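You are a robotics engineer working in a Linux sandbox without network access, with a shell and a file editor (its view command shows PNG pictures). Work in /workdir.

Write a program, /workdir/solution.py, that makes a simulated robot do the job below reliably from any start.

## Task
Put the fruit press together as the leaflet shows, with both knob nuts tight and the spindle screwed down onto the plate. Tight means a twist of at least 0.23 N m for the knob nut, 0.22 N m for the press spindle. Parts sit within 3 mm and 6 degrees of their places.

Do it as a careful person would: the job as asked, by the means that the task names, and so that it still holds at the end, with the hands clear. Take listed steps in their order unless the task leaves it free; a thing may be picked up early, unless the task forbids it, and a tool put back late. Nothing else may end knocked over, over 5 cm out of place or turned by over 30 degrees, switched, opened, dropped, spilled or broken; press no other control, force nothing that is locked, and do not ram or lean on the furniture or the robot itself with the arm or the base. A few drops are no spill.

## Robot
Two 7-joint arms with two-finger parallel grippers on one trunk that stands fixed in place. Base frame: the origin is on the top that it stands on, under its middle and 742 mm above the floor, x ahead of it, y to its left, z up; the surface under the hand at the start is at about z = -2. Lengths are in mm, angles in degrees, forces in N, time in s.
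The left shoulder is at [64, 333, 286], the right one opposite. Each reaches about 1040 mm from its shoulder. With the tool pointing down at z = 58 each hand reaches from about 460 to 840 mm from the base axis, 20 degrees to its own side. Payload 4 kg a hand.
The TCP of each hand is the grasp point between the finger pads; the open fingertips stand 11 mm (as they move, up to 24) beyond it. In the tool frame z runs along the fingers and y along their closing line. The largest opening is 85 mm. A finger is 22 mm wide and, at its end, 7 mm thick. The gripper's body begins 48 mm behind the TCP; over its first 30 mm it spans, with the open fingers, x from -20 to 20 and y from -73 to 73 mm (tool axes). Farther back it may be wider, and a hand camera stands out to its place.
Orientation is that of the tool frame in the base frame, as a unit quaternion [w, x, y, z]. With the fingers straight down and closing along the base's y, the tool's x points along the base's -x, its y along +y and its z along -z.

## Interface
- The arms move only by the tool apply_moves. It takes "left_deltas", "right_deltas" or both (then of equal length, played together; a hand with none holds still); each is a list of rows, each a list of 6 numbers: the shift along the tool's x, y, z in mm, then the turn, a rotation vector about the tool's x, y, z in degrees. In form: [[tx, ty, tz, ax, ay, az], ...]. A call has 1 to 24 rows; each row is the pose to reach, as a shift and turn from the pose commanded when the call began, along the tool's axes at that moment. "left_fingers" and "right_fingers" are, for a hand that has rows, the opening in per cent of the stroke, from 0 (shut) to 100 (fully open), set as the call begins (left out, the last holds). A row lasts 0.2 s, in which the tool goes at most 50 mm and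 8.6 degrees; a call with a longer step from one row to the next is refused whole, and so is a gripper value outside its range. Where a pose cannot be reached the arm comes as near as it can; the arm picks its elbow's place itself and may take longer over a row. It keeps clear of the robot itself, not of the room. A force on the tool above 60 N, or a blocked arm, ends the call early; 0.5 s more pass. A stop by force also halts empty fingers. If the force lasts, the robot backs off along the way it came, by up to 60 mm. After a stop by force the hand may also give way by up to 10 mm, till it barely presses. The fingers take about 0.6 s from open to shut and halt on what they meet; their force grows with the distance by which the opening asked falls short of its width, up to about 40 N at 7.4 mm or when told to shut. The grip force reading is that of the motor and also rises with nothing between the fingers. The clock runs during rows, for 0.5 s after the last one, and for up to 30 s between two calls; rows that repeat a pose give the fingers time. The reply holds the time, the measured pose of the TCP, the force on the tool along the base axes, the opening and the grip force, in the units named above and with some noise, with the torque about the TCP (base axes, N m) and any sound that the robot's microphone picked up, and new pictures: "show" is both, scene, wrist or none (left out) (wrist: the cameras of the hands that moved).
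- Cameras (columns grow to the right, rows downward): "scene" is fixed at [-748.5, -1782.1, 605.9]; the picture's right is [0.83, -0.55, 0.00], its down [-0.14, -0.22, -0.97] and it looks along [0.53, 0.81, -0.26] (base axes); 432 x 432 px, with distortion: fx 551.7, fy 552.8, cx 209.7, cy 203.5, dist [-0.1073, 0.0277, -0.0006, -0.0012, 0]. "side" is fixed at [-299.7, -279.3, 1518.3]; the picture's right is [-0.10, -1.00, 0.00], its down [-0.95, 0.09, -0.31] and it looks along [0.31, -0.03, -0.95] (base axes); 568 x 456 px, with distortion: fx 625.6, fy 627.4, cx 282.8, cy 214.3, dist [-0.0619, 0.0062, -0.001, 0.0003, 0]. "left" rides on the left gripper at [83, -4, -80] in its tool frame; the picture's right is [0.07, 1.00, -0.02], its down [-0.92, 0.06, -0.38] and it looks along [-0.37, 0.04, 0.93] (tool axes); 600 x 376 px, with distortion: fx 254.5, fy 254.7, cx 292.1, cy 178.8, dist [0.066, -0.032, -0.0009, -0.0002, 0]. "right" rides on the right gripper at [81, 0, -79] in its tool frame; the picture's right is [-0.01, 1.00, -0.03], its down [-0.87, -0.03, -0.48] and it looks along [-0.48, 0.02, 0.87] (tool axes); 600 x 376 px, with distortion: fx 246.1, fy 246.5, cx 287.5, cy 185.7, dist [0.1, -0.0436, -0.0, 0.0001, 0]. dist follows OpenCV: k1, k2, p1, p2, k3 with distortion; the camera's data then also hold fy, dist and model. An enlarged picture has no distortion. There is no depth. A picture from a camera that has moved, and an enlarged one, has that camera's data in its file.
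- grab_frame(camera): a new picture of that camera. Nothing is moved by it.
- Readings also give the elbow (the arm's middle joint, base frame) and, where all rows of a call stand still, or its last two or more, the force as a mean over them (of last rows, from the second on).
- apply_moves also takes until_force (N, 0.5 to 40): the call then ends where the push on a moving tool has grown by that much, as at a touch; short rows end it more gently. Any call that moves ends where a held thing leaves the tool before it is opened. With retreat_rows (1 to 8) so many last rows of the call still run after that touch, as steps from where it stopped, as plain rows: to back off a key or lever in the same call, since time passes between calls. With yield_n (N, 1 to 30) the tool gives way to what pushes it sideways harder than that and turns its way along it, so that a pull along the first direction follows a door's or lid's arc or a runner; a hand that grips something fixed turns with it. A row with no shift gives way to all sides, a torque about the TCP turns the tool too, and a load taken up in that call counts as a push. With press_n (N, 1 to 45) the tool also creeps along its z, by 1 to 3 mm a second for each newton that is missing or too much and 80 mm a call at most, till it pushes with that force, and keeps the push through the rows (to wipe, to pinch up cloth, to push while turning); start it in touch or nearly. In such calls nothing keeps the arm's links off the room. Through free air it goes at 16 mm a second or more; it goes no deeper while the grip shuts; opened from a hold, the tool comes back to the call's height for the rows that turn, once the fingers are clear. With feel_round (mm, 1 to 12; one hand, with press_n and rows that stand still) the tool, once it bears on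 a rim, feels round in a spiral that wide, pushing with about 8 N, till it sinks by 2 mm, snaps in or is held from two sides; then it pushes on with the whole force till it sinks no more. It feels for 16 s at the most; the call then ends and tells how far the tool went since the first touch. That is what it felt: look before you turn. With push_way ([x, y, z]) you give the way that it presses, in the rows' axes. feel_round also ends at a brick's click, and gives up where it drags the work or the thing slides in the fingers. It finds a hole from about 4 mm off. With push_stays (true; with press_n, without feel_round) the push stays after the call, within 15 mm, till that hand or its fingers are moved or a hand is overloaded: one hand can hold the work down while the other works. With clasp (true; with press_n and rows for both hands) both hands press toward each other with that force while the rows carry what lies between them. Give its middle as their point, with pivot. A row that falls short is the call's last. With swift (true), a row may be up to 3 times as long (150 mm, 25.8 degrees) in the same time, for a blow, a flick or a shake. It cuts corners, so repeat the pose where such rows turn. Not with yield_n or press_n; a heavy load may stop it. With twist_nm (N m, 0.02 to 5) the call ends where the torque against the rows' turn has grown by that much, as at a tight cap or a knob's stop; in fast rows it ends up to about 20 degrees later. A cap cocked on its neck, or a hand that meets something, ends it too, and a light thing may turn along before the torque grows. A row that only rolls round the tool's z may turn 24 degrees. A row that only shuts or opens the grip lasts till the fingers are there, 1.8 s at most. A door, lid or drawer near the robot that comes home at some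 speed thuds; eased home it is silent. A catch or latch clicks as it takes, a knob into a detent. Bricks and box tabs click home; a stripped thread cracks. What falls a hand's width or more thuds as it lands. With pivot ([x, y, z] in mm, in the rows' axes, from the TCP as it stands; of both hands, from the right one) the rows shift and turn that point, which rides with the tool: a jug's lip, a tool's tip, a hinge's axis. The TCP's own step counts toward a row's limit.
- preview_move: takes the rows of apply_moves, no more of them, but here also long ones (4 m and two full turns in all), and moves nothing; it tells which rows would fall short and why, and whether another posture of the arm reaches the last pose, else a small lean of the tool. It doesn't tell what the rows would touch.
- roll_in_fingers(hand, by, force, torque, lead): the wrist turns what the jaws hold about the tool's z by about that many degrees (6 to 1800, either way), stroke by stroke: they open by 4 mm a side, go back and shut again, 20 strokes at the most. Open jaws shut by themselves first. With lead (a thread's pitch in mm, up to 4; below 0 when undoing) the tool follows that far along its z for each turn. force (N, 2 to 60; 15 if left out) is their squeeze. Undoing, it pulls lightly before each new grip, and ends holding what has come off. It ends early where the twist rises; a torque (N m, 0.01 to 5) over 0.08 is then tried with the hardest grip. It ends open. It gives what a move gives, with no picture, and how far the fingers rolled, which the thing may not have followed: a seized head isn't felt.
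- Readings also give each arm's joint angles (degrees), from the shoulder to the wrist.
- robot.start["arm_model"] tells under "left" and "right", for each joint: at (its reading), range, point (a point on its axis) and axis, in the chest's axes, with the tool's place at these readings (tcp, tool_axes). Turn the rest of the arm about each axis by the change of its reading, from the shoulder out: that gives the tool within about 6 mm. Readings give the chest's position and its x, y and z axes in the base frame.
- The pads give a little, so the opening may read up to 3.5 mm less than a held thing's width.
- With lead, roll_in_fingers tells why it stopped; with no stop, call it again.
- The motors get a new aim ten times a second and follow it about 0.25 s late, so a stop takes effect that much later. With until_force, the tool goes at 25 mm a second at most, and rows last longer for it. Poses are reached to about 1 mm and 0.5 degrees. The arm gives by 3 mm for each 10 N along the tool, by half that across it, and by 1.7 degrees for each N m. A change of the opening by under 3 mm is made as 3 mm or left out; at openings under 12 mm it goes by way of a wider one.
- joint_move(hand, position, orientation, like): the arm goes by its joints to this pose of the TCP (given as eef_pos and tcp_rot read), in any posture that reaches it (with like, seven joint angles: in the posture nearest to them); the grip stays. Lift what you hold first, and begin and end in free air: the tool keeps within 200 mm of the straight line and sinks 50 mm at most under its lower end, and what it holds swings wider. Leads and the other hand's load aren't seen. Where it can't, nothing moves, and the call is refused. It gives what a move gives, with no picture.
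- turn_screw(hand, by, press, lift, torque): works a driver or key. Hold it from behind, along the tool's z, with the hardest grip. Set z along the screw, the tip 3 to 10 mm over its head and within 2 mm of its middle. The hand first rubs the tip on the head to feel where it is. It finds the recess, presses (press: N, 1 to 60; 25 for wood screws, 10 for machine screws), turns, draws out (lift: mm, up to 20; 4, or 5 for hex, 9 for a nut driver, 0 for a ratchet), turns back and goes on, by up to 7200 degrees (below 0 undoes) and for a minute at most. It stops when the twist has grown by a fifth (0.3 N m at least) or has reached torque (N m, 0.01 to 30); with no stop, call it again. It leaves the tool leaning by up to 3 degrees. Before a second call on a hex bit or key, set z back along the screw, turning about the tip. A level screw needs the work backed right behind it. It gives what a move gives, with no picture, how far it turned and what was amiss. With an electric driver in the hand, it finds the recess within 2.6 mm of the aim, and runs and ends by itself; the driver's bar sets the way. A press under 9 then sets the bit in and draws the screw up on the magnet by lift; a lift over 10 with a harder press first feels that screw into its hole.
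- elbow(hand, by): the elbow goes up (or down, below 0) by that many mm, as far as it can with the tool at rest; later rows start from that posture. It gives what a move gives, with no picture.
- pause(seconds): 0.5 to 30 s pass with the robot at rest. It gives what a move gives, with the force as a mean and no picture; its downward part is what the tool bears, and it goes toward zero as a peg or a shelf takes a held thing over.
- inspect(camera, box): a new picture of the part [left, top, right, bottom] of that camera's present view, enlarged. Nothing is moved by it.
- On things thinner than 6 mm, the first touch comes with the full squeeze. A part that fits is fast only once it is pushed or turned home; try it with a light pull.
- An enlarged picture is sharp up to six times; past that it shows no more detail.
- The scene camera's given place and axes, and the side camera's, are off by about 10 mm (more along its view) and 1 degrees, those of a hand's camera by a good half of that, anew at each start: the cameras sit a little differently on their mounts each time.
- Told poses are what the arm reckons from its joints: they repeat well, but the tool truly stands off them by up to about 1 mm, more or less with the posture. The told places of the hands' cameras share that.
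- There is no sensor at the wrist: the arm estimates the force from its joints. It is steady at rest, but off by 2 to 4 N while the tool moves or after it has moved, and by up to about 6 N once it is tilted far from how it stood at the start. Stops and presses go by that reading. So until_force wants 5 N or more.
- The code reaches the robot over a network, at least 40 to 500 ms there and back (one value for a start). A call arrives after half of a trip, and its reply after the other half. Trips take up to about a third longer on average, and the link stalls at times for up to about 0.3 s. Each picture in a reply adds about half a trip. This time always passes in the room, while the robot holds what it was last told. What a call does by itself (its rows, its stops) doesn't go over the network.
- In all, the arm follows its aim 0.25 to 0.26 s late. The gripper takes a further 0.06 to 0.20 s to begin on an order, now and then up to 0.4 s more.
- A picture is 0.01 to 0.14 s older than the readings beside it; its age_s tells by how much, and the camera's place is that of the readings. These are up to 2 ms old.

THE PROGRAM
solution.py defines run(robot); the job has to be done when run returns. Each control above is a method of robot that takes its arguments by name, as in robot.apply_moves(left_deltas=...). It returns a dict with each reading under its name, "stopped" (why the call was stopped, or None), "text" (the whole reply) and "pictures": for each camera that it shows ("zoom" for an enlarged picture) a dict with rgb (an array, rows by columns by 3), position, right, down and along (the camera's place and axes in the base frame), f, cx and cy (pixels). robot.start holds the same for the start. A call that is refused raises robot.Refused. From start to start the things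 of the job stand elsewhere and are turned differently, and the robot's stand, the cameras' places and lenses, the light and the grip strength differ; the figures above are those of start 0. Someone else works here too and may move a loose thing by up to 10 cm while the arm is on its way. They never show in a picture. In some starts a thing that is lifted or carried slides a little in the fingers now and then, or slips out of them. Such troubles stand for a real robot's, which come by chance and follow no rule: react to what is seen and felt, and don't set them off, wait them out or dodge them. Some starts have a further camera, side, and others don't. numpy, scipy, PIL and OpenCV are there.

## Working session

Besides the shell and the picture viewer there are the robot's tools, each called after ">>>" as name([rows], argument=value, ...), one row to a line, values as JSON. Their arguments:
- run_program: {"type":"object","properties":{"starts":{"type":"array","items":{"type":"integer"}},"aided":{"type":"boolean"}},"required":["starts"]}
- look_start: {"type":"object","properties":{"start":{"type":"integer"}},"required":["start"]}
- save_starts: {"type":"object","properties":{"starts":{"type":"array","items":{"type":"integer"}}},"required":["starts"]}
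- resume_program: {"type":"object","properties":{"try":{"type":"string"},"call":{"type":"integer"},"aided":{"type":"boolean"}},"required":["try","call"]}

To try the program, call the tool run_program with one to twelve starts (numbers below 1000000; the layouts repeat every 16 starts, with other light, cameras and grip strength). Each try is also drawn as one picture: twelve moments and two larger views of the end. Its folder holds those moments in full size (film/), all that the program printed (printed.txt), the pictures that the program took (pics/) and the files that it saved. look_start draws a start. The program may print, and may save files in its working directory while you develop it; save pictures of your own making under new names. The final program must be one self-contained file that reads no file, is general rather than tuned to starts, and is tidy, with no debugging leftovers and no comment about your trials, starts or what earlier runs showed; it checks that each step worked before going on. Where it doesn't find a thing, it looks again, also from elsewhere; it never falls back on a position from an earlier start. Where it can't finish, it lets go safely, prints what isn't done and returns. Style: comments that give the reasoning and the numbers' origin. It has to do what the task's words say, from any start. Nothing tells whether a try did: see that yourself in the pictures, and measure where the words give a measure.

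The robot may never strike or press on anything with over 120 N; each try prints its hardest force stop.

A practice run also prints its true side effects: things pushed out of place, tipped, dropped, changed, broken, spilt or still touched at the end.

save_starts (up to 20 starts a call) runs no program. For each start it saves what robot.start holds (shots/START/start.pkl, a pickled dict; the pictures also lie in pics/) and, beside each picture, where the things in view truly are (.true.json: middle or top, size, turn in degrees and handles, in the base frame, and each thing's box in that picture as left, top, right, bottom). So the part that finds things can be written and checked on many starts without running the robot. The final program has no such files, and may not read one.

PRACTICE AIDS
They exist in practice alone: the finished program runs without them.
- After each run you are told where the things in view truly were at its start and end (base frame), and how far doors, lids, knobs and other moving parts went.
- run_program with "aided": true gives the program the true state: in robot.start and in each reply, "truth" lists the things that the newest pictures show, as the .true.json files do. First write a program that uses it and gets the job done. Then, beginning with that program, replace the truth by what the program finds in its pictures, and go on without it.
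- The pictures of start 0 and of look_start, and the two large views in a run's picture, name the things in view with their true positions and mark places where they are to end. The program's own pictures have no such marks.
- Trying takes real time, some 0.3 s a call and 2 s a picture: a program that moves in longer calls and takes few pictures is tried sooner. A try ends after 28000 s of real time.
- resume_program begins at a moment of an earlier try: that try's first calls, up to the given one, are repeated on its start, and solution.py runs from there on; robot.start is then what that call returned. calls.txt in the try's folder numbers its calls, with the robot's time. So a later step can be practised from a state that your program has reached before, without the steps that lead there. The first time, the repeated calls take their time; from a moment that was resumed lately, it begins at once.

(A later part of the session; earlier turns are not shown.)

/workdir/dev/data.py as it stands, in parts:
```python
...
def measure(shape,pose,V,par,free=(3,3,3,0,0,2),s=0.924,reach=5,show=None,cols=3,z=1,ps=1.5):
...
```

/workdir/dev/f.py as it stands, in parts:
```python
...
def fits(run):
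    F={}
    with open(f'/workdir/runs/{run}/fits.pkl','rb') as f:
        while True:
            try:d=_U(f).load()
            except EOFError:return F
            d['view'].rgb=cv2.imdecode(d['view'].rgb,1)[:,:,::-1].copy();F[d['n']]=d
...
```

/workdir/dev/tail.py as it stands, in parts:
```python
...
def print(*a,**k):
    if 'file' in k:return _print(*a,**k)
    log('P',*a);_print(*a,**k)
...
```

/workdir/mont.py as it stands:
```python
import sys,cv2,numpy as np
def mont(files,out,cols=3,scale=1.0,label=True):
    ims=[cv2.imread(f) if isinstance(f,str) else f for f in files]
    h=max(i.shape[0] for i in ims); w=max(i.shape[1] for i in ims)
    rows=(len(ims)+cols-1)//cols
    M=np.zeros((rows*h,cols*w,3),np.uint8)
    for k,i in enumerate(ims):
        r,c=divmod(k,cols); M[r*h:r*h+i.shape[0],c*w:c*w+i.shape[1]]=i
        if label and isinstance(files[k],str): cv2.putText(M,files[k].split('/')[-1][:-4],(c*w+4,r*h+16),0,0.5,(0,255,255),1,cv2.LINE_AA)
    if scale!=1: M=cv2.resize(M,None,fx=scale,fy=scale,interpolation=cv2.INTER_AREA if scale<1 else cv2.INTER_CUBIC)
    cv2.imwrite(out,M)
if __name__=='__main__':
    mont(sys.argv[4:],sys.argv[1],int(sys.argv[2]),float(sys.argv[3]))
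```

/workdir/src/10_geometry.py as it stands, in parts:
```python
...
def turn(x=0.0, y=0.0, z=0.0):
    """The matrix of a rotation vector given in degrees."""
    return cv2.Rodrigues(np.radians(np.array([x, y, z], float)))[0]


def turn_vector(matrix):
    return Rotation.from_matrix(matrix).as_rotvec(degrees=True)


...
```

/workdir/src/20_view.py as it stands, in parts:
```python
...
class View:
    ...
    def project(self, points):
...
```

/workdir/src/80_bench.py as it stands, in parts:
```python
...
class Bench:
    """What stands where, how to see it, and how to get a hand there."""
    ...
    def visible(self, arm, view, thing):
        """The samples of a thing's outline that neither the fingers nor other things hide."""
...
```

```bash
cd /workdir && cat src/70_arm.py src/80_bench.py
```

```text
# ------------------------------------------------------------------------------ the arms

class Arm:
    """One arm, always used with its elbow up, in the plane of shoulder and wrist."""

    UPPER, FORE, HAND = 420.8, 314.3, 309.5  # between the joints' points in arm_model

    def __init__(self, robot, name):
        self.robot, self.name, self.side = robot, name, 1 if name == "left" else -1
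        self.foot = np.array(robot.start["arm_model"][name]["point"][0]) * (1, 1, 0)
        self.shoulder = self.foot + 286 * UP
        self.mount, self.parked = Pose(), False
        self.load = self.hold = None  # what it carries, and where that sits in the tool's frame
        self.read(robot.start)
        self.aim = self.pose  # rows count from the pose last commanded
        self.first = View(robot.start["pictures"][name], self.mount, self.pose)

    def read(self, reply):
        w, x, y, z = reply[self.name + "_tcp_rot"]
        self.pose = Pose(reply[self.name + "_eef_pos"], Rotation.from_quat([x, y, z, w]).as_matrix())
        self.opening = reply[self.name + "_opening"]
        self.angles = np.array(reply[self.name + "_joint angles"])
        self.force, self.torque = np.array(reply[self.name + "_ft_force"]), np.array(reply[self.name + "_torque"])
        if self.load:
            self.load.pose = self.pose @ self.hold

    # Kinematics. The right arm is the left one's mirror image.

    def joints(self, pose):
        """The joint angles for a pose, or None where the arm is too short."""
        wrist = pose.p - self.HAND * pose.R[:, 2] - self.shoulder
        bend = (wrist @ wrist - self.UPPER ** 2 - self.FORE ** 2) / (2 * self.UPPER * self.FORE)
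        if abs(bend) > 1:
            return None
        bend = np.arccos(bend)
        lift = np.arctan2(np.hypot(wrist[0], wrist[1]), wrist[2]) - np.arctan2(
            self.FORE * np.sin(bend), self.UPPER + self.FORE * np.cos(bend))
        rest = (turn(z=bearing(wrist)) @ turn(y=np.degrees(lift + bend))).T @ pose.R
        angles = np.degrees([-np.arctan2(wrist[1], wrist[0]), lift, 0, bend, np.arctan2(rest[1, 2], rest[0, 2]),
                             np.arccos(np.clip(rest[2, 2], -1, 1)), np.arctan2(-rest[2, 1], rest[2, 0])])
        angles[::2] *= self.side
        return angles

    def links(self, angles):
        """The elbow, the wrist and the tool's pose for angles that `joints` has given."""
        swing, _, roll, spin = angles[::2] * self.side
        upper = turn(z=-swing) @ turn(y=angles[1])
        fore = upper @ turn(y=angles[3])
        tool = fore @ turn(z=roll) @ turn(y=angles[5]) @ turn(z=spin + 180)
        elbow = self.shoulder + self.UPPER * upper[:, 2]
        wrist = elbow + self.FORE * fore[:, 2]
        return elbow, wrist, Pose(wrist + self.HAND * tool[:, 2], tool)

    def strain(self, pose):
        """Grows toward the joints' ends and toward a straight elbow or wrist; infinite there."""
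        q = self.joints(pose)
        if q is None:
            return np.inf
        room = np.array([150 - abs(q[0]), q[3] - 14, 144 - q[3], 115 - abs(q[4]), q[5] - 8, 115 - q[5], 170 - abs(q[6])])
        return np.inf if room.min() <= 0 else (12 / (room + 3)).sum()

    def spheres(self, pose, opening):
        """Hand and forearm at a pose, as centres and radii."""
        elbow, wrist, _ = self.links(self.joints(pose))
        hand, forearm = np.vstack([finger_spheres(round(opening)), PALM]), np.array(beads(wrist, elbow, 50))
        return np.vstack([pose(hand[:, :3]), forearm[:, :3]]), np.r_[hand[:, 3], forearm[:, 3]]

    # Moves

    def rows(self, poses):
        """Poses as rows from the aim; their turns run on smoothly past half a turn."""
        rows, last = [], np.zeros(3)
        for pose in poses:
            step = self.aim.inverse() @ pose
            vector = turn_vector(step.R)
            last = min((vector + whole * unit(vector) for whole in (0, -360, 360)), key=lambda v: np.linalg.norm(v - last))
            rows.append(np.r_[step.p, last].tolist())
        return rows

    def way(self, goal, step=45.0, start=None):
        """A straight way in steps that keep under the rows' limits."""
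        start = start or self.aim
        change = start.inverse() @ goal
        vector = turn_vector(change.R)
        rolls = np.abs(np.r_[change.p, vector[:2]]).max() < 1e-6
        count = 1 + int(max(np.linalg.norm(change.p) / step, np.linalg.norm(vector) / (23 if rolls else 8)))
        return [start @ Pose(change.p * share, turn(*vector * share)) for share in np.arange(1, count + 1) / count]

    def follow(self, poses, opening=None, **options):
        """Plays poses as rows. Returns why the robot stopped early, or None."""
        if opening is not None:
            options[self.name + "_fingers"] = float(np.clip(100 * opening / STROKE, 0, 100))
        for first in range(0, len(poses), 24):
            part = poses[first:first + 24]
            reply = self.robot.apply_moves(**{self.name + "_deltas": self.rows(part)}, **options)
            self.read(reply)
            self.aim = self.pose if reply["stopped"] or "press_n" in options else part[-1]
            if reply["stopped"]:
                return reply["stopped"]
        return None

    def go(self, goal, step=45.0, **options):
        """A straight move through free air."""
        stopped = self.follow(self.way(goal, step) + [goal], **options)
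        if not stopped and np.linalg.norm(self.pose.p - goal.p) > 2.5:
            self.aim = self.pose  # a stop or a press has left the robot's aim off its pose
            stopped = self.follow(self.way(goal, step) + [goal], **options)
        if stopped or np.linalg.norm(self.pose.p - goal.p) > 4:
            self.aim = self.pose
            raise Trouble(f"the {self.name} hand did not arrive ({stopped or 'out of reach'})")

    def trim(self, goal, within=0.4):
        """Takes out what friction in the joints has left of the way to a goal. Tiny moves
        stick, but coming down again from a little higher repeats the same error."""
        for _ in range(5):
            miss = goal.p - self.pose.p
            if np.linalg.norm(miss[:2]) < within:
                break
            aim = Pose(self.aim.p + 0.75 * miss, goal.R)
            self.follow([aim.raised(z) for z in (5, 8, 5.3, 2.7, 0, 0)])

    def set_fingers(self, opening):
        self.follow([self.aim] * 4, opening)

    def swing(self, goal):
        """Moves joint by joint, which unlike rows doesn't let the elbow drift aside."""
        x, y, z, w = Rotation.from_matrix(goal.R).as_quat()
        reply = self.robot.joint_move(hand=self.name, position=goal.p.tolist(), orientation=[w, x, y, z],
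                                      like=self.joints(goal).tolist())
        self.read(reply)
        self.aim = self.pose if reply["stopped"] else goal
        if reply["stopped"]:
            raise Trouble(f"the {self.name} arm was stopped ({reply['stopped']})")

    def station(self, azimuth, spin=0.0, reach=312.0, z=400.0, tilt=0.0):
        """A lookout high over the table. At 312 mm the upper arm stands upright."""
        return Pose(self.foot + reach * heading(azimuth) + z * UP, hand_axes(azimuth + spin, tilt))

    def park(self):
        """Stands up like a candle, which leaves the whole table to the other arm."""
        if not self.parked:
            self.swing(self.links(np.array([0, 0, 0, 20.0, 0, 30, 0]))[2])
            self.parked = True

    def unpark(self):
        if self.parked:
            self.swing(self.station(0))
            self.parked = False

    # Pictures

    def calibrate(self, views):
        """Finds how the camera truly sits on the hand, and corrects the views."""
        def adopt(mount):
            self.mount = mount
            for view in views + [self.first]:
                view.eye = view.told @ mount
        adopt(calibrate(views)[0])
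        adopt(self.mount.shifted(-self.first.told.R.T @ self.first.tool.R @ fingertip_offset(views)))

    def look(self):
        return View(self.robot.grab_frame(camera=self.name)["pictures"][self.name], self.mount, self.pose)

    def zoom(self, points, margin):
        """An enlarged picture of points and `margin` mm around them."""
        around = np.vstack([points + margin * heading(a) for a in range(0, 360, 45)])
        pixels = self.first.project((self.first.tool @ self.pose.inverse())(around))
        low = np.clip(pixels.min(0), 0, self.first.size - 50)
        high = np.clip(pixels.max(0), low + 50, self.first.size)
        reply = self.robot.inspect(camera=self.name, box=np.r_[low, high].tolist())
        return View(reply["pictures"]["zoom"], self.mount, self.pose)


def look_from(stations):
    """Moves arms together, each to its pose in `stations`, and returns a view from each."""
    ways = {arm: arm.way(pose) for arm, pose in stations.items()}
    count = max(map(len, ways.values())) + 2  # the picture may be older than the readings
    rows = {arm.name + "_deltas": arm.rows(way + way[-1:] * (count - len(way))) for arm, way in ways.items()}
    reply = next(iter(stations)).robot.apply_moves(show="wrist", **rows)
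    for arm, pose in stations.items():
        arm.read(reply)
        arm.aim = arm.pose if reply["stopped"] else pose
    return {arm: View(reply["pictures"][arm.name], arm.mount, arm.pose) for arm in stations}


# ------------------------------------------------------------------------------ the bench

class Bench:
    """What stands where, how to see it, and how to get a hand there."""

    def __init__(self, robot):
        self.robot = robot
        self.arms = [Arm(robot, "left"), Arm(robot, "right")]
        self.things = [Pole(Pose())]
        self.table, self.scale = 0.0, 1.0

    # Finding things

    def sweep(self, azimuths, spins, nod=True):
        """Views all round from one lookout for each arm. Nodding gives them other slants."""
        turning = {arm: -arm.side if arm.angles[6] > 0 else arm.side for arm in azimuths}
        for arm, azimuth in azimuths.items():
            arm.swing(arm.station(azimuth, spins[0] * turning[arm]))
        shots = []
        for spin in spins:
            for shape in ((), (380, 400, -20), (240, 370, 25), ()) if nod and spin == 0 else ((),):
                shots.append(look_from({arm: arm.station(azimuth, spin * turning[arm], *shape)
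                                        for arm, azimuth in azimuths.items()}))
        return shots

    def survey(self):
        """Looks over the table, calibrates both cameras and finds the scale and the press."""
        left, right = self.arms
        look_from({arm: arm.aim.raised(max(0, 330 - arm.pose.p[2])) for arm in self.arms})
        spins = (140, 70, 0, -70, -140)
        shots = self.sweep({right: 0, left: -55}, spins) + self.sweep({left: 0, right: 55}, spins)
        for arm in self.arms:
            arm.calibrate([shot[arm] for shot in shots])
        views = [view for shot in shots for view in shot.values()]
        press = Press(Chart(views, (0, -650), (750, 650)).seek(Press.pattern, -4, 0.96, range(0, 360, 3))[0][1], 0.96)
        # The arm next to the press does most of the work, and the kit lies all round it.
        self.arms.sort(key=lambda arm: np.linalg.norm(press.pose.p - arm.foot))
        main, helper = self.arms
        helper.swing(helper.station(0, -helper.side * helper.angles[6]))
        helper.park()
        views += [shot[main] for shot in self.sweep({main: 55 * main.side}, (100, 0, -100), nod=False)]
        self.chart = Chart(views, (-160, -950), (900, 950))
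        self.gauge(views)
        self.press = self.find(Press)

    def gauge(self, views):
        """The table's height and the kit's scale, from the white ring, which shows best."""
        disc = np.vstack([arc(0 * UP, 74, BRIGHT, count=80), arc(0 * UP, 41, DARK, count=50)])
        _, top, scale = max(((*self.chart.seek(disc, z, scale, [0])[0], scale) for z in np.arange(9.0, 36, 4)
                             for scale in np.arange(0.88, 1.09, 0.025)), key=lambda found: found[0])
        _, pose = self.chart.seek(Ring.pattern, top.p[2] - Ring.TOP * scale, scale, range(0, 360, 6))[0]
        near = sorted((view for view in views if view.contains(view.project(pose.p), 20)),
                      key=lambda view: np.linalg.norm(view.eye.p - pose.p))[:14]
        x, _ = settle(lambda x, view: moved(Ring.face, pose @ upright(x[:3], x[3]), scale + x[4]),
                      near, (3, 3, 3, 3, 0.02), 8, 0.6)
        self.table, self.scale = pose.p[2] + x[2], scale + x[4]

    def find(self, kind, where=None, lift=0.0):
        """Adds the best match of a kind in the survey that stands clear of all found so far."""
        def free(points):
            allowed = where(points) if where else True
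            for thing in self.things:
                allowed = allowed & (np.linalg.norm((points - thing.pose.p)[..., :2], axis=-1) > (0 if lift else 28))
            return allowed
        yaws = np.arange(0, 360 / kind.symmetry, 3) if kind.symmetry else [0]
        _, pose = self.chart.seek(kind.pattern, self.table + lift * self.scale, self.scale, yaws, 1, free)[0]
        self.things.append(kind(pose, self.scale))
        return self.things[-1]

    def find_leaflet(self):
        """It stands behind the press and faces it, and it has a size of its own."""
        def behind(points):
            p = self.press.pose.inverse()(points)
            return (np.abs(p[..., 0] - 300) < 110) & (np.abs(p[..., 1]) < 250)
        yaws = self.press.pose.yaw + np.arange(-24, 25, 2)
        _, pose, size = max(((*self.chart.seek(Leaflet.pattern, self.table, size, yaws, 1, behind)[0], size)
                             for size in (0.94, 0.98, 1.02)), key=lambda found: found[0])
        self.things.append(Leaflet(pose, size))

    def visible(self, arm, view, thing):
        """The samples of a thing's outline that neither the fingers nor other things hide."""
        eye = view.eye.p
        outline = moved(thing.outline(thing.pose.inverse()(eye) / thing.scale), thing.pose, thing.scale)
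        sight, spheres = outline[:, :3] - eye, finger_spheres(round(arm.opening))
        centres = view.tool(spheres[:, :3]) - eye
        share = np.clip(sight @ centres.T / (sight ** 2).sum(1, keepdims=True), 0, 1)
        shown = (np.linalg.norm(share[..., None] * sight[:, None] - centres, axis=-1) > spheres[:, 3]).all(1)
        along = outline[:, None, :3] - unit(sight)[:, None] * np.arange(4, 170, 4)[:, None]
        for other in self.things:
            if other is not thing and other.distance(thing.pose.p) < 200:
                hit = (other.distance(along, solid_below=False) < -0.5) & (along[..., 2] < eye[2])
                shown &= ~hit.any(1)
        return outline[shown & view.contains(view.project(outline[:, :3]), 4)]

    def measure(self, arm, thing, spread, reach, frame=None, view=None):
        """Fits a thing's outline to a close picture, with leeway `spread` (mm and degrees)
        along and about the axes of `frame`. Returns its pose and the share of it that is seen."""
        frame = frame or thing.pose
        view = view or arm.zoom(thing.pose(thing.rims()), reach + 3)
        outline = self.visible(arm, view, thing)
        if len(outline) < 15:
            return thing.pose, 0.0

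        def change(x):
            return frame @ Pose(x[:3], turn(*x[3:])) @ frame.inverse()
        x, (support,) = settle(lambda x, _: moved(outline, change(x)), [view], spread, reach)
        return change(x) @ thing.pose, float(np.nan_to_num(support).mean())

    def confirm(self, arm, thing, reach=3.0, view=None):
        """Updates a standing thing's pose from a close picture; False if it isn't there."""
        spread = (reach / 2, reach / 2, 0.5, 0, 0, reach / 2 if thing.symmetry else 0)
        pose, seen = self.measure(arm, thing, spread, reach, view=view)
        if seen > 0.4:
            thing.pose = pose
        return seen > 0.4

    def confirm_hold(self, arm):
        """Updates where the load sits in the fingers, which leave it free only in their own plane."""
        pads = arm.pose @ Pose((0, 0, fingertip(arm.opening) - 10))
        pose, seen = self.measure(arm, arm.load, (1.5, 1, 1, 0.3, 1.5, 0.5), 4, pads)
        if seen < 0.35:
            raise Trouble(f"the {arm.load.name} isn't seen in the fingers")
        arm.hold, arm.load.pose = arm.pose.inverse() @ pose, pose

    # Keeping clear

    def obstacles(self, arm, *without):
        robot = [(Column if other is arm else ParkedArm)(Pose(other.foot)) for other in self.arms]
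        return [thing for thing in self.things if thing is not arm.load and thing not in without] + robot

    def gaps(self, arm, pose, opening, obstacles):
        """How far hand, forearm and load would be from each obstacle, and last from the table."""
        centres, radii = arm.spheres(pose, opening)
        if arm.load:
            rims = (pose @ arm.hold)(arm.load.rims())
            centres, radii = np.vstack([centres, rims]), np.r_[radii, np.zeros(len(rims))]
        low = centres[:, 2] - radii
        gaps = []
        for thing in obstacles:
            near = (low < thing.pose.p[2] + thing.height + 40) & (
                np.linalg.norm((centres - thing.pose.p)[:, :2], axis=1) < radii + thing.radius + 40)
            gaps.append((thing.distance(centres[near]) - radii[near]).min() if near.any() else 40)
        return np.minimum(gaps + [low.min() - self.table], 40)

    def effort(self, arm, pose, opening, rise, obstacles):
        """How awkward it is to come down on a pose from `rise` above; infinite if impossible."""
        strain = max(arm.strain(pose), arm.strain(pose.raised(rise)))
        if strain == np.inf:
            return strain
        gaps = self.gaps(arm, pose, opening, obstacles)
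        return np.inf if gaps.min() < 1 else strain + (20 / gaps[:-1] - 0.5).sum()

    def travel(self, arm, goal, opening=None):
        """Up, across and down to a goal in free air, on the lowest way that stays clear."""
        for other in self.arms:
            if other is not arm and not other.parked:
                self.travel(other, other.station(0))
                other.park()
        arm.unpark()
        obstacles = self.obstacles(arm)

        def lifted(pose, height, pull):
            """The pose at that height, drawn toward the lookout circle till the arm can hold it."""
            home = arm.station(bearing(pose.p - arm.foot), z=pose.p[2]).p - pose.p
            for share in np.linspace(pull, 1, 20):
                higher = pose.shifted(share * home).raised(max(0, height - pose.p[2]))
                if arm.strain(higher) < max(2.5, arm.strain(pose) + 0.1):
                    break
            return higher

        def room(poses):
            if any(arm.joints(pose) is None for pose in poses):
                return -np.inf
            return min(self.gaps(arm, pose, arm.opening, obstacles).min() for pose in poses)

        # 170 mm passes over the crate, the funnel and whatever else isn't charted.
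        hang = arm.pose.p[2] - arm.load.pose.p[2] if arm.load else 24
        enough, best = min(30, room([arm.aim, goal]) - 1), None
        for pull, extra in product((0, 0.5, 1), range(0, 181, 45)):
            first, last = (lifted(pose, self.table + 170 + hang + extra, pull) for pose in (arm.aim, goal))
            if room([first, last]) == -np.inf:
                continue
            a, b = arm.joints(first), arm.joints(last)
            across = [arm.links(q)[2] for q in np.linspace(a, b, 2 + int(np.abs((b - a) * (3, 3, 3, 3, 1, 1, 1)).max() / 9))]
            gap = room(arm.way(first, 25) + across + arm.way(goal, 25, last))
            if best is None or gap > best[0] + 2:
                best = gap, first, last
            if gap >= enough:
                break
        if best is None or best[0] < min(0, enough):
            raise Trouble(f"the {arm.name} hand has no clear way")
        _, first, last = best
        if np.linalg.norm(first.p - arm.aim.p) > 1:
            arm.go(first)
        arm.swing(last)
        arm.go(goal, opening=opening)
```

```bash
cd /workdir && cat src/90_job.py dev/tail.py dev/x.py mk.sh ed.py dev/f.py; ls runs
```

```text
# ------------------------------------------------------------------------------ the job

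Plan = namedtuple("Plan", "cost arm grip goal")


class Job(Bench):
    HOVER = 70  # from this far above a grip the camera sees the thing between the open fingers

    def plans(self, thing, goals, gate, ghosts=()):
        """All ways to take a thing and set it at one of the goals, best first."""
        plans = []
        for arm in self.arms:
            obstacles, known = self.obstacles(arm, thing), {}
            for grip in thing.grips():
                take = self.effort(arm, thing.pose @ grip.pose, grip.opening, self.HOVER, obstacles)
                for goal in goals if take < np.inf else ():
                    pose = goal @ grip.pose
                    key = tuple(np.round(np.r_[pose.p, 100 * pose.R[:, 0]]))
                    if key not in known:
                        known[key] = self.effort(arm, pose, grip.opening, gate + 25, obstacles + list(ghosts))
                    spin = abs(arm.joints(pose)[6] - arm.joints(thing.pose @ grip.pose)[6]) if known[key] < np.inf else 0
                    plans.append(Plan(take + known[key] + grip.cost + spin / 300 + 3 * self.arms.index(arm), arm, grip, goal))
        return sorted((plan for plan in plans if plan.cost < np.inf), key=lambda plan: plan.cost)

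    def refind(self, arm, thing):
        chart = Chart([arm.look()], thing.pose.p - 260, thing.pose.p + 260)
        yaws = thing.pose.yaw + (np.arange(-180, 180, 4) / thing.symmetry if thing.symmetry else np.zeros(1))
        for _, pose in chart.seek(thing.pattern, thing.pose.p[2], self.scale, yaws, 2):
            thing.pose = pose
            if self.confirm(arm, thing, 8):
                return
        raise Trouble(f"the {thing.name} isn't where it was seen")

    def take(self, thing, plan):
        _, arm, grip, _ = plan
        self.travel(arm, (thing.pose @ grip.pose).raised(self.HOVER), STROKE)
        if not self.confirm(arm, thing, 8):
            self.refind(arm, thing)
        arm.go((thing.pose @ grip.pose).raised(45))
        if not self.confirm(arm, thing):
            raise Trouble(f"the {thing.name} isn't where it was seen")
        pose, stood = thing.pose @ grip.pose, thing.pose
        arm.go(pose.raised(32), 4, opening=grip.opening)
        arm.go(pose, 8)
        arm.trim(pose, 0.8)
        arm.set_fingers(0)
        if abs(arm.opening + 1 - grip.width) > 3.5:
            raise Trouble(f"the fingers shut to {arm.opening} mm on the {thing.name}")
        arm.load, arm.hold = thing, arm.pose.inverse() @ thing.pose
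        try:
            arm.go(arm.aim.raised(thing.rise + 30), 10)
            self.confirm_hold(arm)
        except Trouble as e:
            print(e)
            arm.load, thing.pose = None, stood
            self.take(thing, plan)

    def put(self, plan, support, gate, short=0.0):
        """Lowers the load into its place in `support`; it meets it `gate` above that place."""
        _, arm, grip, goal = plan
        thing, seat = arm.load, support.pose.inverse() @ goal

        def above(height, offset=(0, 0)):
            return (support.pose @ seat @ Pose((*offset, height))) @ arm.hold.inverse()
        self.travel(arm, above(gate + 25))
        self.confirm_hold(arm)
        for offset in ((0, 0), (0, 0), (0.5, 0), (-0.5, 0), (0, 0.8), (0, -0.8)):
            arm.go(above(gate + 4), 6)
            self.confirm(arm, support)
            self.confirm_hold(arm)
            arm.trim(above(gate + 4, offset))
            arm.follow(arm.way(arm.aim.raised(short - gate - 6), 3), until_force=12)
            off = (support.pose @ seat).inverse()(thing.pose.p)
            print(thing.name, 'rests', off.round(1), arm.force)
            if off[2] < short + 3:
                break
        else:
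            raise Trouble('no seat')
        arm.load = None
        arm.set_fingers(grip.opening)
        arm.go(arm.pose.raised(50), 12)
        arm.go(arm.pose.raised(20), opening=STROKE)
        thing.pose = support.pose @ seat
        self.confirm(arm, thing)

    def fit(self, thing, support, goal, gate, short=0.0):
        goals = [goal.spun(a) for a in range(0, 360, 360 // thing.symmetry if thing.symmetry else 20)]
        plan = self.plans(thing, [goal.raised(short) for goal in goals], gate * self.scale)[0]
        self.take(thing, plan)
        self.put(plan._replace(goal=plan.goal.raised(-short)), support, gate * self.scale, short)

    def lay_out(self):
        self.survey()
        self.ring, self.beam, self.plate, self.hoop, self.rack, self.block = map(self.find, (Ring, Beam, Plate, Hoop, Rack, Block))
        self.staves = [Stave(self.rack.at(*seat), self.scale) for seat in Rack.SEATS]
        self.things += self.staves
        self.nuts = [self.find(Nut), self.find(Nut)]
        self.spindle = self.find(Spindle, lambda points: self.block.distance(points) < -32 * self.scale, 6)
        self.find_leaflet()

    def set_ring(self):
        self.fit(self.ring, self.press, self.press.at(z=Press.FLOOR), Press.RIM - Press.FLOOR)

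    def set_staves(self, count=8):
        def slot(angle):
            return self.ring.at(*Ring.SLOTS * heading(angle)[:2], Ring.TOP - Stave.TENON, angle)
        angles = range(0, 360, 45)
        if not hasattr(self, 'empty'):
            self.empty, self.loose = list(angles), list(self.staves)
        for _ in range(count):
            table = [[(self.plans(stave, [slot(a)], 18, [Stave(slot(b), self.scale) for b in angles if b != a]) or [Plan(1000, None, None, None)])[0]
                      for stave in self.loose] for a in self.empty]
            _, chosen = linear_sum_assignment([[plan.cost for plan in row] for row in table])
            row = 0 if self.empty[0] == 0 else min(range(len(chosen)), key=lambda i: table[i][chosen[i]].cost)
            stave, plan = self.loose[chosen[row]], table[row][chosen[row]]
            print('slot', self.empty[row], 'stave', self.staves.index(stave))
            self.take(stave, plan)
            self.put(plan, self.ring, Stave.TENON * self.scale)
            self.loose.remove(stave)
            del self.empty[row]


def run(robot):
    job = Job(robot)
    job.lay_out()
    job.set_ring()
    job.set_staves(3)
# ---- dev harness
import pickle,time,os,traceback
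np.set_printoptions(suppress=True,precision=2,linewidth=200)
_LOG=open('log.txt','w');_N=[0];_CL=[0,0]
def log(*a):print(f'[{_CL[1]} {_CL[0]:.0f}s]',*a,file=_LOG,flush=True)
_print=print
def print(*a,**k):
    if 'file' in k:return _print(*a,**k)
    log('P',*a);_print(*a,**k)
class _Robot:
    def __init__(s,r):s.r=r;s.start=r.start;s.Refused=r.Refused
    def __getstate__(s):return {}
    def __setstate__(s,d):pass
    def __getattr__(s,n):
        if n.startswith('__'):raise AttributeError(n)
        def f(**k):
            try:r=getattr(s.r,n)(**k)
            except s.Refused as e:log('  REFUSED',n,e);raise
            _CL[0]=r.get('clock',_CL[0]);_CL[1]+=1
            if r.get('truth'):_TR[:]=r['truth']
            h=k.get('hand') or ('left' if 'left_deltas' in k else 'right')
            if n not in('inspect','grab_frame','preview_move'):
                rows=k.get(h+'_deltas');o={a:(round(b,1) if isinstance(b,float) else b) for a,b in k.items() if a not in('left_deltas','right_deltas','hand','position','orientation','like')}
                t=[l for l in r['text'].split('\n') if l and not l.startswith(('left_','right_','chest','clock','left joints','right joints'))]
                log('   ',n[:5],h[0],(len(rows),np.round(rows[-1],1).tolist()) if rows else '',o or '','->',r[h+'_eef_pos'],'F',r[h+'_ft_force'],'Tz',r[h+'_torque'][2],'op',r[h+'_opening'],r[h+'_grip_force'],'q3',r[h+'_joint angles'][2],'q7',r[h+'_joint angles'][6],r['stopped'] or '',t or '')
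            return r
        return f
_TR=[];_LAST={}
_settle=settle
def settle(trace,views,*a,**k):
    x,sup=_settle(trace,views,*a,**k);_LAST.update(x=x,sup=sup[0],o=trace(x,views[0]),v=views[0]);return x,sup
_measure=Bench.measure
def _m(self,arm,thing,spread,reach,frame=None,view=None,**k):
    _LAST.clear();p0=thing.pose;pose,seen=_measure(self,arm,thing,spread,reach,frame,view,**k);_N[0]+=1
    if _LAST:
        v=_LAST['v'];im=v.rgb[:,:,::-1].copy()
        for p,u in zip(v.project(_LAST['o'][:,:3]),_LAST['sup']):
            if abs(p).max()<5000:cv2.circle(im,tuple(np.round(p*16).astype(int).tolist()),16,(0,255,0) if u>0 else (0,0,255),-1,cv2.LINE_AA,4)
        cv2.putText(im,f'{_N[0]} {seen:.2f}',(5,22),0,0.7,(0,255,255),2);cv2.imwrite(f'f{_N[0]:03d}.jpg',im)
        rgb=v.rgb;v.rgb=cv2.imencode('.jpg',rgb[:,:,::-1],[1,97,cv2.IMWRITE_JPEG_SAMPLING_FACTOR,cv2.IMWRITE_JPEG_SAMPLING_FACTOR_444])[1]
        with open('fits.pkl','ab') as f:_dump(dict(n=_N[0],view=v,things=self.things,thing=thing,opening=arm.opening,spread=spread,reach=reach,frame=frame,held=arm.load is thing,pose=pose,seen=seen,truth=list(_TR)),f)
        v.rgb=rgb
    log('  fit',_N[0],thing.name,'HELD' if arm.load is thing else '',f'{seen:.2f}',len(_LAST.get('o',[])),'x',_LAST.get('x'),'at',pose.p,f'yaw {pose.yaw:.1f} lean {pose.lean:.1f}')
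    return pose,seen
Bench.measure=_m
class _P(pickle.Pickler):
    def persistent_id(s,o):
        if isinstance(o,type) and globals().get(o.__name__) is o and o.__module__==Pose.__module__:return o.__name__
        if isinstance(o,_Robot):return '_R'
        if isinstance(o,Chart):return '_NONE'
class _U(pickle.Unpickler):
    def persistent_load(s,n):return globals()[n]
_NONE=None
def _dump(o,f):_P(f).dump(o)
def checkpoint(job,name):
    log('CHECKPOINT',name,_CL[1])
    with open(f'ck_{name}.pkl','wb') as f:_dump(job,f)
def restore(path):
    job=_U(open(path,'rb')).load()
    for a in job.arms:a.read(_R.start)
    return job
_take=Job.take
def _t(self,thing,plan,*a,**k):
    g=plan.grip.pose;log('TAKE',thing.name,thing.pose.p,plan.arm.name,f'cost {plan.cost:.1f} grip',g.p,f'yaw {g.yaw:.0f} tilt {np.degrees(np.arcsin(g.R[2,0])):.0f}');return _take(self,thing,plan,*a,**k)
Job.take=_t
_run=run
def run(robot):
    global _R
    _R=_Robot(robot);t=time.time()
    try:(globals().get('main') or _run)(_R)
    except Exception:log(traceback.format_exc());_print(traceback.format_exc()[-600:])
    log('real',round(time.time()-t),'cpu',round(time.process_time()))
def main(robot):
    job=Job(robot);job.lay_out();print(job.table,job.scale);checkpoint(job,'laid')
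    job.set_ring();checkpoint(job,'ring')
    job.set_staves(8);checkpoint(job,'staves')
    job.fit(job.hoop,job.ring,job.ring.at(z=88),35,23);checkpoint(job,'hoop')
    job.fit(job.plate,job.ring,job.ring.at(z=23),100);checkpoint(job,'plate')
    job.fit(job.beam,job.press,job.press.at(z=Press.SHOULDER),35);checkpoint(job,'beam')
#!/bin/bash
# mk.sh [experiment.py] : dev build ; mk.sh final : clean build
cd /workdir
if [ "$1" = final ]; then cat src/*.py > solution.py; else cat src/*.py dev/tail.py $1 > solution.py; fi
python3 -m py_compile solution.py
def sub(f,a,b,n=1):
    f='/workdir/src/'+[x for x in __import__('os').listdir('/workdir/src') if x.startswith(str(f))][0] if isinstance(f,int) else f
    s=open(f).read();assert s.count(a)>=1,('missing',a);assert n!=1 or s.count(a)==1,('many',a);open(f,'w').write(s.replace(a,b))
def between(f,a,b,new):
    f='/workdir/src/'+[x for x in __import__('os').listdir('/workdir/src') if x.startswith(str(f))][0] if isinstance(f,int) else f
    s=open(f).read();assert s.count(a)==1,(s.count(a),a);i=s.index(a);j=s.index(b,i+len(a)) if b else len(s);open(f,'w').write(s[:i]+new+s[j:])
from data import *
import data
_R=_NONE=None
class _U(pickle.Unpickler):
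    def persistent_load(s,n):return globals()[n]
def fits(run):
    F={}
    with open(f'/workdir/runs/{run}/fits.pkl','rb') as f:
        while True:
            try:d=_U(f).load()
            except EOFError:return F
            d['view'].rgb=cv2.imdecode(d['view'].rgb,1)[:,:,::-1].copy();F[d['n']]=d
def ck(run,name):return _U(open(f'/workdir/runs/{run}/ck_{name}.pkl','rb')).load()
002_start2
004_start8
005_start8
006_start8
007_start13
007_start4
007_start8
008_start13
008_start4
009_start0
009_start1
009_start11
009_start12
009_start14
009_start2
009_start3
009_start5
009_start6
009_start7
009_start8
009_start9
010_start8
011_start8
012_start8
013_start8
014_start8
015_start8
```

```bash
cd /workdir && grep CHECKPOINT runs/015_start8/log.txt; awk -F'[][ ]' '$2>=246' runs/015_start8/log.txt | cut -c1-260; ls runs/015_start8 runs/015_start8/film | head -40; python3 mont.py v/a.png 3 0.7 runs/015_start8/f06[4-9].jpg
```

```text
[27 79s] CHECKPOINT laid 27
[51 153s] CHECKPOINT ring 51
[249 501s] CHECKPOINT staves 249
[272 534s] CHECKPOINT hoop 272
[246 497s]     apply r (4, [0.0, 0.0, 0.0, 0.0, -0.0, 0.0]) {'right_fingers': 23.7} -> [367.5, -206.6, 128.3] F [-1.9, 1.4, -0.9] Tz 0.27 op 20.0 0.1 q3 -1.0 q7 -8.3  
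[247 499s]     apply r (6, [-21.4, -0.1, -48.6, -0.1, 0.0, -0.1])  -> [367.3, -206.6, 178.8] F [-0.4, -0.4, -2.5] Tz 0.05 op 20.0 0.0 q3 -1.0 q7 -8.9  
[248 501s]     apply r (2, [-8.4, -0.1, -18.7, 0.0, 0.0, 0.0]) {'right_fingers': 100.0} -> [367.3, -207.0, 198.8] F [-2.7, 2.1, -0.4] Tz 0.23 op 84.8 0.0 q3 -1.0 q7 -9.1  
[249 501s]   fit 63 stave  0.79 217 x [-0.2  -0.23  0.13  0.    0.    0.22] at [ 362.2  -206.3    20.86] yaw -82.6 lean 0.0
[249 501s] CHECKPOINT staves 249
[249 501s] TAKE iron hoop [ 418.  -638.    -7.9] right cost 15.0 grip [-9.7  55.03 36.22] yaw 10 tilt 0
[250 505s]     joint r   -> [408.0, -582.9, 186.0] F [0.7, 0.7, 0.5] Tz 0.12 op 84.8 0.0 q3 1.5 q7 46.8  
[251 506s]     apply r (3, [0.0, 0.0, 87.8, 0.0, 0.0, 0.0]) {'right_fingers': 100.0} -> [408.3, -582.9, 97.9] F [-0.7, 1.4, -0.9] Tz 0.22 op 84.8 0.0 q3 1.3 q7 47.0  
[252 506s]   fit 64 iron hoop  0.85 142 x [-2.74  0.01  0.37  0.    0.    0.  ] at [ 415.26 -637.99   -7.53] yaw 0.0 lean 0.0
[253 508s]     apply r (2, [-2.7, -0.5, 24.6, 0.0, 0.0, 0.0])  -> [405.6, -582.4, 73.9] F [-0.4, 0.0, 1.3] Tz 0.11 op 84.8 0.1 q3 1.2 q7 47.3  
[254 508s]   fit 65 iron hoop  0.85 138 x [-0.09  0.1   0.04  0.    0.    0.  ] at [ 415.17 -637.9    -7.49] yaw 0.0 lean 0.0
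[255 510s]     apply r (5, [-0.1, -0.1, 13.0, 0.0, 0.0, 0.0]) {'right_fingers': 22.1} -> [405.4, -582.4, 60.6] F [1.1, 2.1, 0.4] Tz 0.12 op 18.3 0.0 q3 1.1 q7 47.3  
[256 511s]     apply r (5, [0.0, 0.0, 32.0, 0.0, 0.0, 0.0])  -> [405.4, -582.6, 28.9] F [-1.6, 1.5, 1.7] Tz 0.14 op 18.3 0.0 q3 1.0 q7 47.3  
[257 513s]     apply r (4, [0.0, 0.0, 0.0, 0.0, 0.0, 0.0]) {'right_fingers': 0.0} -> [405.5, -582.6, 29.1] F [-1.1, 1.6, 1.0] Tz 0.13 op 3.6 60.2 q3 1.0 q7 47.3  
[258 515s]     apply r (7, [0.0, 0.0, -55.0, 0.0, 0.0, 0.0])  -> [405.6, -583.2, 83.5] F [-1.7, -0.1, -3.9] Tz 0.07 op 4.1 59.6 q3 1.0 q7 47.1  
[259 515s]   fit 66 iron hoop HELD 0.73 114 x [-0.95 -0.62  1.86  0.41 -0.1   0.1 ] at [ 413.97 -637.85   44.53] yaw -0.1 lean 0.6
[260 518s]     apply r (5, [0.0, 0.0, -162.3, 0.0, 0.0, 0.0])  -> [405.3, -582.1, 246.4] F [-1.7, -0.8, -5.4] Tz 0.02 op 4.1 59.4 q3 1.5 q7 46.6  
[261 521s]     joint r   -> [300.9, -165.0, 246.4] F [0.4, 0.6, -2.3] Tz 0.1 op 4.1 59.7 q3 -10.4 q7 62.1  
[262 523s]     apply r (3, [-0.1, -0.4, 53.2, 0.0, 0.0, 0.0])  -> [300.4, -164.9, 192.4] F [-1.0, 1.8, -2.0] Tz 0.24 op 4.1 58.9 q3 -10.8 q7 60.5  
[263 523s]   fit 67 iron hoop HELD 0.65 113 x [-0.08  0.1   1.55  0.56  0.32  0.01] at [ 355.61 -159.03  151.86] yaw 87.1 lean 0.6
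[264 525s]     apply r (5, [0.1, -0.4, 19.5, -0.6, -0.3, -0.0])  -> [300.2, -164.9, 173.0] F [-0.3, 1.0, -5.3] Tz 0.24 op 4.1 59.8 q3 -10.9 q7 59.2  
[265 525s]   fit 68 stave ring  0.97 32 x [ 0.09  0.61  0.07  0.    0.   -0.  ] at [ 356.48 -158.33   16.2 ] yaw 7.2 lean 0.0
[266 525s]   fit 69 iron hoop HELD 0.59 115 x [-0.08  0.67 -0.27  0.12  0.05  0.  ] at [ 356.25 -159.08  132.92] yaw 87.0 lean 0.5
[267 527s]     apply r (6, [0.6, 0.1, -0.2, -0.1, -0.0, -0.0])  -> [300.4, -164.4, 173.5] F [-1.8, 2.3, -3.2] Tz 0.15 op 4.1 59.8 q3 -11.0 q7 58.7  
[268 529s]     apply r (6, [0.1, -0.3, 15.2, 0.0, -0.0, 0.0]) {'until_force': 12} -> [300.5, -164.0, 158.6] F [1.7, 0.6, -1.6] Tz 0.14 op 4.1 59.6 q3 -10.9 q7 57.6  
[268 529s] P iron hoop rests [ 0.1 -0.5 21.9] [ 1.7  0.6 -1.6]
[269 531s]     apply r (4, [0.0, 0.0, 0.0, 0.0, -0.0, -0.0]) {'right_fingers': 22.1} -> [300.6, -164.1, 158.5] F [-0.5, 1.3, -2.4] Tz 0.15 op 18.8 0.0 q3 -10.9 q7 57.8  
[270 533s]     apply r (6, [-0.1, 0.7, -50.1, 0.0, -0.0, -0.0])  -> [300.6, -164.3, 208.4] F [-2.9, 2.2, -1.3] Tz 0.08 op 18.8 0.1 q3 -11.4 q7 60.0  
[271 534s]     apply r (2, [-0.3, 0.3, -19.9, -0.1, 0.1, 0.0]) {'right_fingers': 100.0} -> [300.6, -163.8, 228.4] F [1.0, 2.3, -1.5] Tz 0.11 op 85.3 0.1 q3 -11.4 q7 60.7  
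[272 534s]   fit 70 iron hoop  0.31 72 x [ 2.04 -2.76  0.1   0.    0.    0.  ] at [ 359.34 -156.42   97.38] yaw 87.2 lean 0.0
[272 534s] CHECKPOINT hoop 272
[272 534s] Traceback (most recent call last):
IndexError: list index out of range
[272 534s] real 461 cpu 59
runs/015_start8:
calls.txt
ck_hoop.pkl
ck_laid.pkl
ck_ring.pkl
ck_staves.pkl
f001.jpg
f002.jpg
f003.jpg
f004.jpg
f005.jpg
f006.jpg
f007.jpg
f008.jpg
f009.jpg
f010.jpg
f011.jpg
f012.jpg
f013.jpg
f014.jpg
f015.jpg
f016.jpg
f017.jpg
f018.jpg
f019.jpg
f020.jpg
f021.jpg
f022.jpg
f023.jpg
f024.jpg
f025.jpg
f026.jpg
f027.jpg
f028.jpg
f029.jpg
f030.jpg
f031.jpg
f032.jpg
f033.jpg
f034.jpg
```

View /workdir/v/a.png

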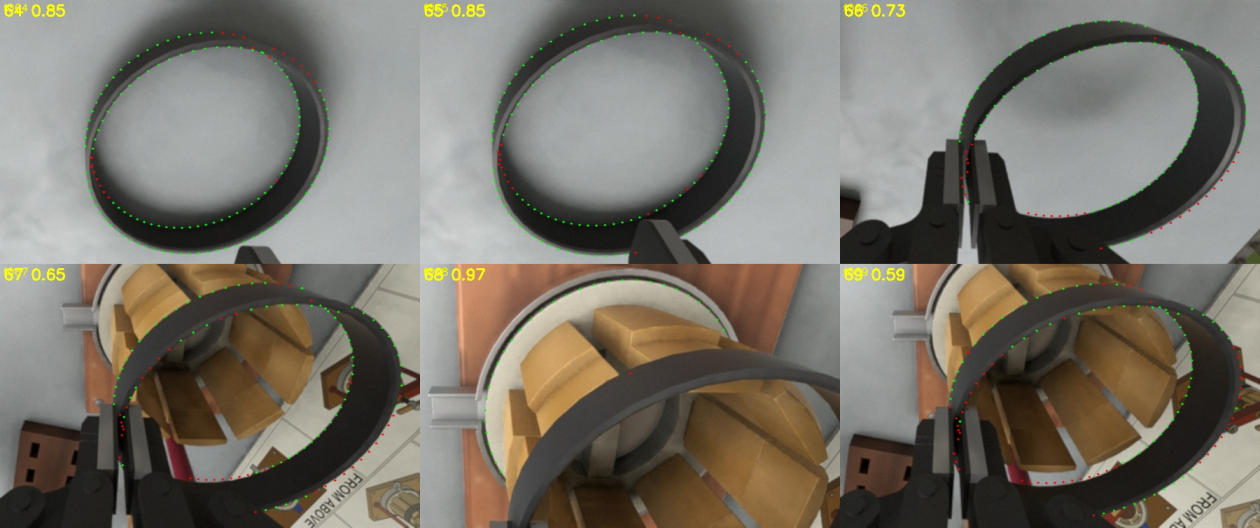

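```bash
cd /workdir/dev && cat data.py | head -60; cat > t1.py <<'E'
from f import *
F=fits('015_start8')
class A:pass
for n in (66,67,69,70):
    d=F[n];b=Bench.__new__(Bench);b.things=d['things'];a=A();a.opening=d['opening'];t=d['thing'];v=d['view']
    fr=d['frame']
    for it in range(3):
        p,s=b.measure(a,t,(1.5,1,1,4,2,1) if n<70 else (2,2,6,5,5,0),6,fr,v);t.pose=p
        print(n,p.p.round(1),turn_vector(v.tool.R.T@p.R@turn(z=v.tool.yaw-p.yaw)@np.diag([1,-1,-1])).round(1),round(p.lean,1),round(s,2))
    print([ (x['name'],x) for x in d['truth'] if 'hoop' in str(x)])
    o=b.visible(a,v,t);im=v.rgb[:,:,::-1].copy()
    for q in v.project(o[:,:3]):cv2.circle(im,tuple(np.round(q*16).astype(int).tolist()),16,(0,255,0),-1,cv2.LINE_AA,4)
    cv2.imwrite(f'../v/h{n}.png',im)
E
python3 t1.py; cd ..; python3 mont.py v/a.png 2 1 v/h66.png v/h67.png v/h69.png v/h70.png
```

```text
import glob,pickle,os,sys,json,time
src=''.join(open(f).read() for f in sorted(glob.glob('/workdir/src/*.py')))
exec(compile(src,'src','exec'))
sys.path.append('/workdir')
from mont import mont
np.set_printoptions(suppress=True,precision=2,linewidth=200)
def load(run):
    L=pickle.load(open(f'{run}/log.pkl','rb'))
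    for c in L:
        if c['rgb'].ndim<3:c['rgb']=cv2.imdecode(c['rgb'],1)
    return L
SUR={int(r.split('start')[1]):r for r in glob.glob('/workdir/runs/00[89]_start*')}
def mounts(k,force=False):
    f=f'/workdir/dev/mount{k}.npy'
    if force or not os.path.exists(f):
        L=load(SUR[k]);M=[]
        for a in('left','right'):
            t=time.time();V=[View(c,Pose(),Pose(c['p'],c['R'])) for c in L if c['arm']==a]
            m,n=calibrate(V);M.append(np.r_[m.p,turn_vector(m.R)]);print(k,a,M[-1],n,round(time.time()-t,1))
        np.save(f,M)
    return {a:Pose(x[:3],turn(*x[3:])) for a,x in zip(('left','right'),np.load(f))}
def views(k,run=None):
    M=mounts(k);V=[]
    for c in load(run or SUR[k]):
        v=View(c,M[c['arm']],Pose(c['p'],c['R']));v.tag=c['tag'];v.arm=c['arm'];v.truth=c.get('truth');V.append(v)
    return V
def tri(obs):
    A=np.zeros((3,3));b=np.zeros(3)
    for v,uv in obs:
        d=v.eye.R@v.rays(np.array([uv]))[0];Q=np.eye(3)-np.outer(d,d);A+=Q;b+=Q@v.eye.p
    P=np.linalg.solve(A,b);return P,np.array([np.linalg.norm(v.project(P)-uv) for v,uv in obs])
def onz(v,uv,z):
    d=v.eye.R@v.rays(np.array([uv]))[0];return v.eye.p+d*(z-v.eye.p[2])/d[2]
def filev(f,mount):
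    c=json.load(open(f[:-4]+'.json'));c['rgb']=cv2.imread(f)[:,:,::-1].copy();return View(c,mount,None)
def ortho(v,pose,half,res):
    g=np.mgrid[-half[1]:half[1]:res,-half[0]:half[0]:res]
    return v.colours(v.project(pose(np.stack([g[1],-g[0],0*g[0]],-1)))).astype(np.uint8)[:,:,::-1].copy()
def draw(v,o,sup=None,z=1):
    im=cv2.resize(v.rgb[:,:,::-1],None,fx=z,fy=z,interpolation=cv2.INTER_CUBIC).copy()
    for i,p in enumerate(v.project(o[:,:3])):
        if abs(p).max()<5000:cv2.circle(im,tuple(np.round(((p+.5)*z-.5)*16).astype(int).tolist()),18,(0,255,0) if sup is None or sup[i]>0 else (0,0,255),-1,cv2.LINE_AA,4)
    return im
def measure(shape,pose,V,par,free=(3,3,3,0,0,2),s=0.924,reach=5,show=None,cols=3,z=1,ps=1.5):
    names=list(par)
    for it in range(2):
        p0=np.array([par[n] for n in names],float)
        def trace(x,v): return moved(shape(pose.inverse()(v.eye.p)/s,**dict(zip(names,p0+x[6:]))),pose@Pose(x[:3],turn(*x[3:6])),s)
        x,sup=settle(trace,V,list(free)+[ps]*len(names),reach if it==0 else 2)
        ims=[draw(v,trace(x,v),u,z) for v,u in zip(V,sup)]
        pose=pose@Pose(x[:3],turn(*x[3:6]));par=dict(zip(names,(p0+x[6:]).round(2).tolist()))
    print(pose.p,round(pose.yaw,2),round(pose.lean,2),par,np.array([np.nanmean(u) for u in sup]))
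    if show:mont(ims,show,cols)
    return pose,ims
_line=line
def fixcounts(n=6):
    global line
    def line(a,b,cue,step=3.0):
        return _line(a,b,cue,np.linalg.norm(np.subtract(b,a))/(n*3/step))
66 [ 414.  -637.5   45.3] [ 1.1 -0.5  0. ] 1.3 0.76
66 [ 414.  -637.6   45.1] [ 0.9 -0.5  0. ] 1.2 0.76
66 [ 414.  -637.6   45.1] [ 0.9 -0.5  0. ] 1.2 0.76
[]
67 [ 355.2 -159.   153. ] [ 2.  -0.2  0. ] 1.6 0.69
67 [ 355.  -158.9  153.2] [ 2.1 -0.2  0. ] 1.7 0.67
67 [ 355.  -158.9  153.3] [ 2.2 -0.2  0. ] 1.7 0.67
[]
69 [ 356.1 -159.   133.2] [1.3 0.2 0. ] 0.6 0.61
69 [ 356.  -159.   133.5] [1.5 0.2 0. ] 0.8 0.62
69 [ 355.9 -159.   133.7] [1.6 0.2 0. ] 0.9 0.61
[]
70 [ 359.  -155.9  103.7] [8.9 1.5 0. ] 7.8 0.67
70 [ 359.1 -155.8  104.8] [8.  0.9 0. ] 6.8 0.73
70 [ 359.2 -155.8  104.8] [7.9 0.9 0. ] 6.7 0.72
[]
```

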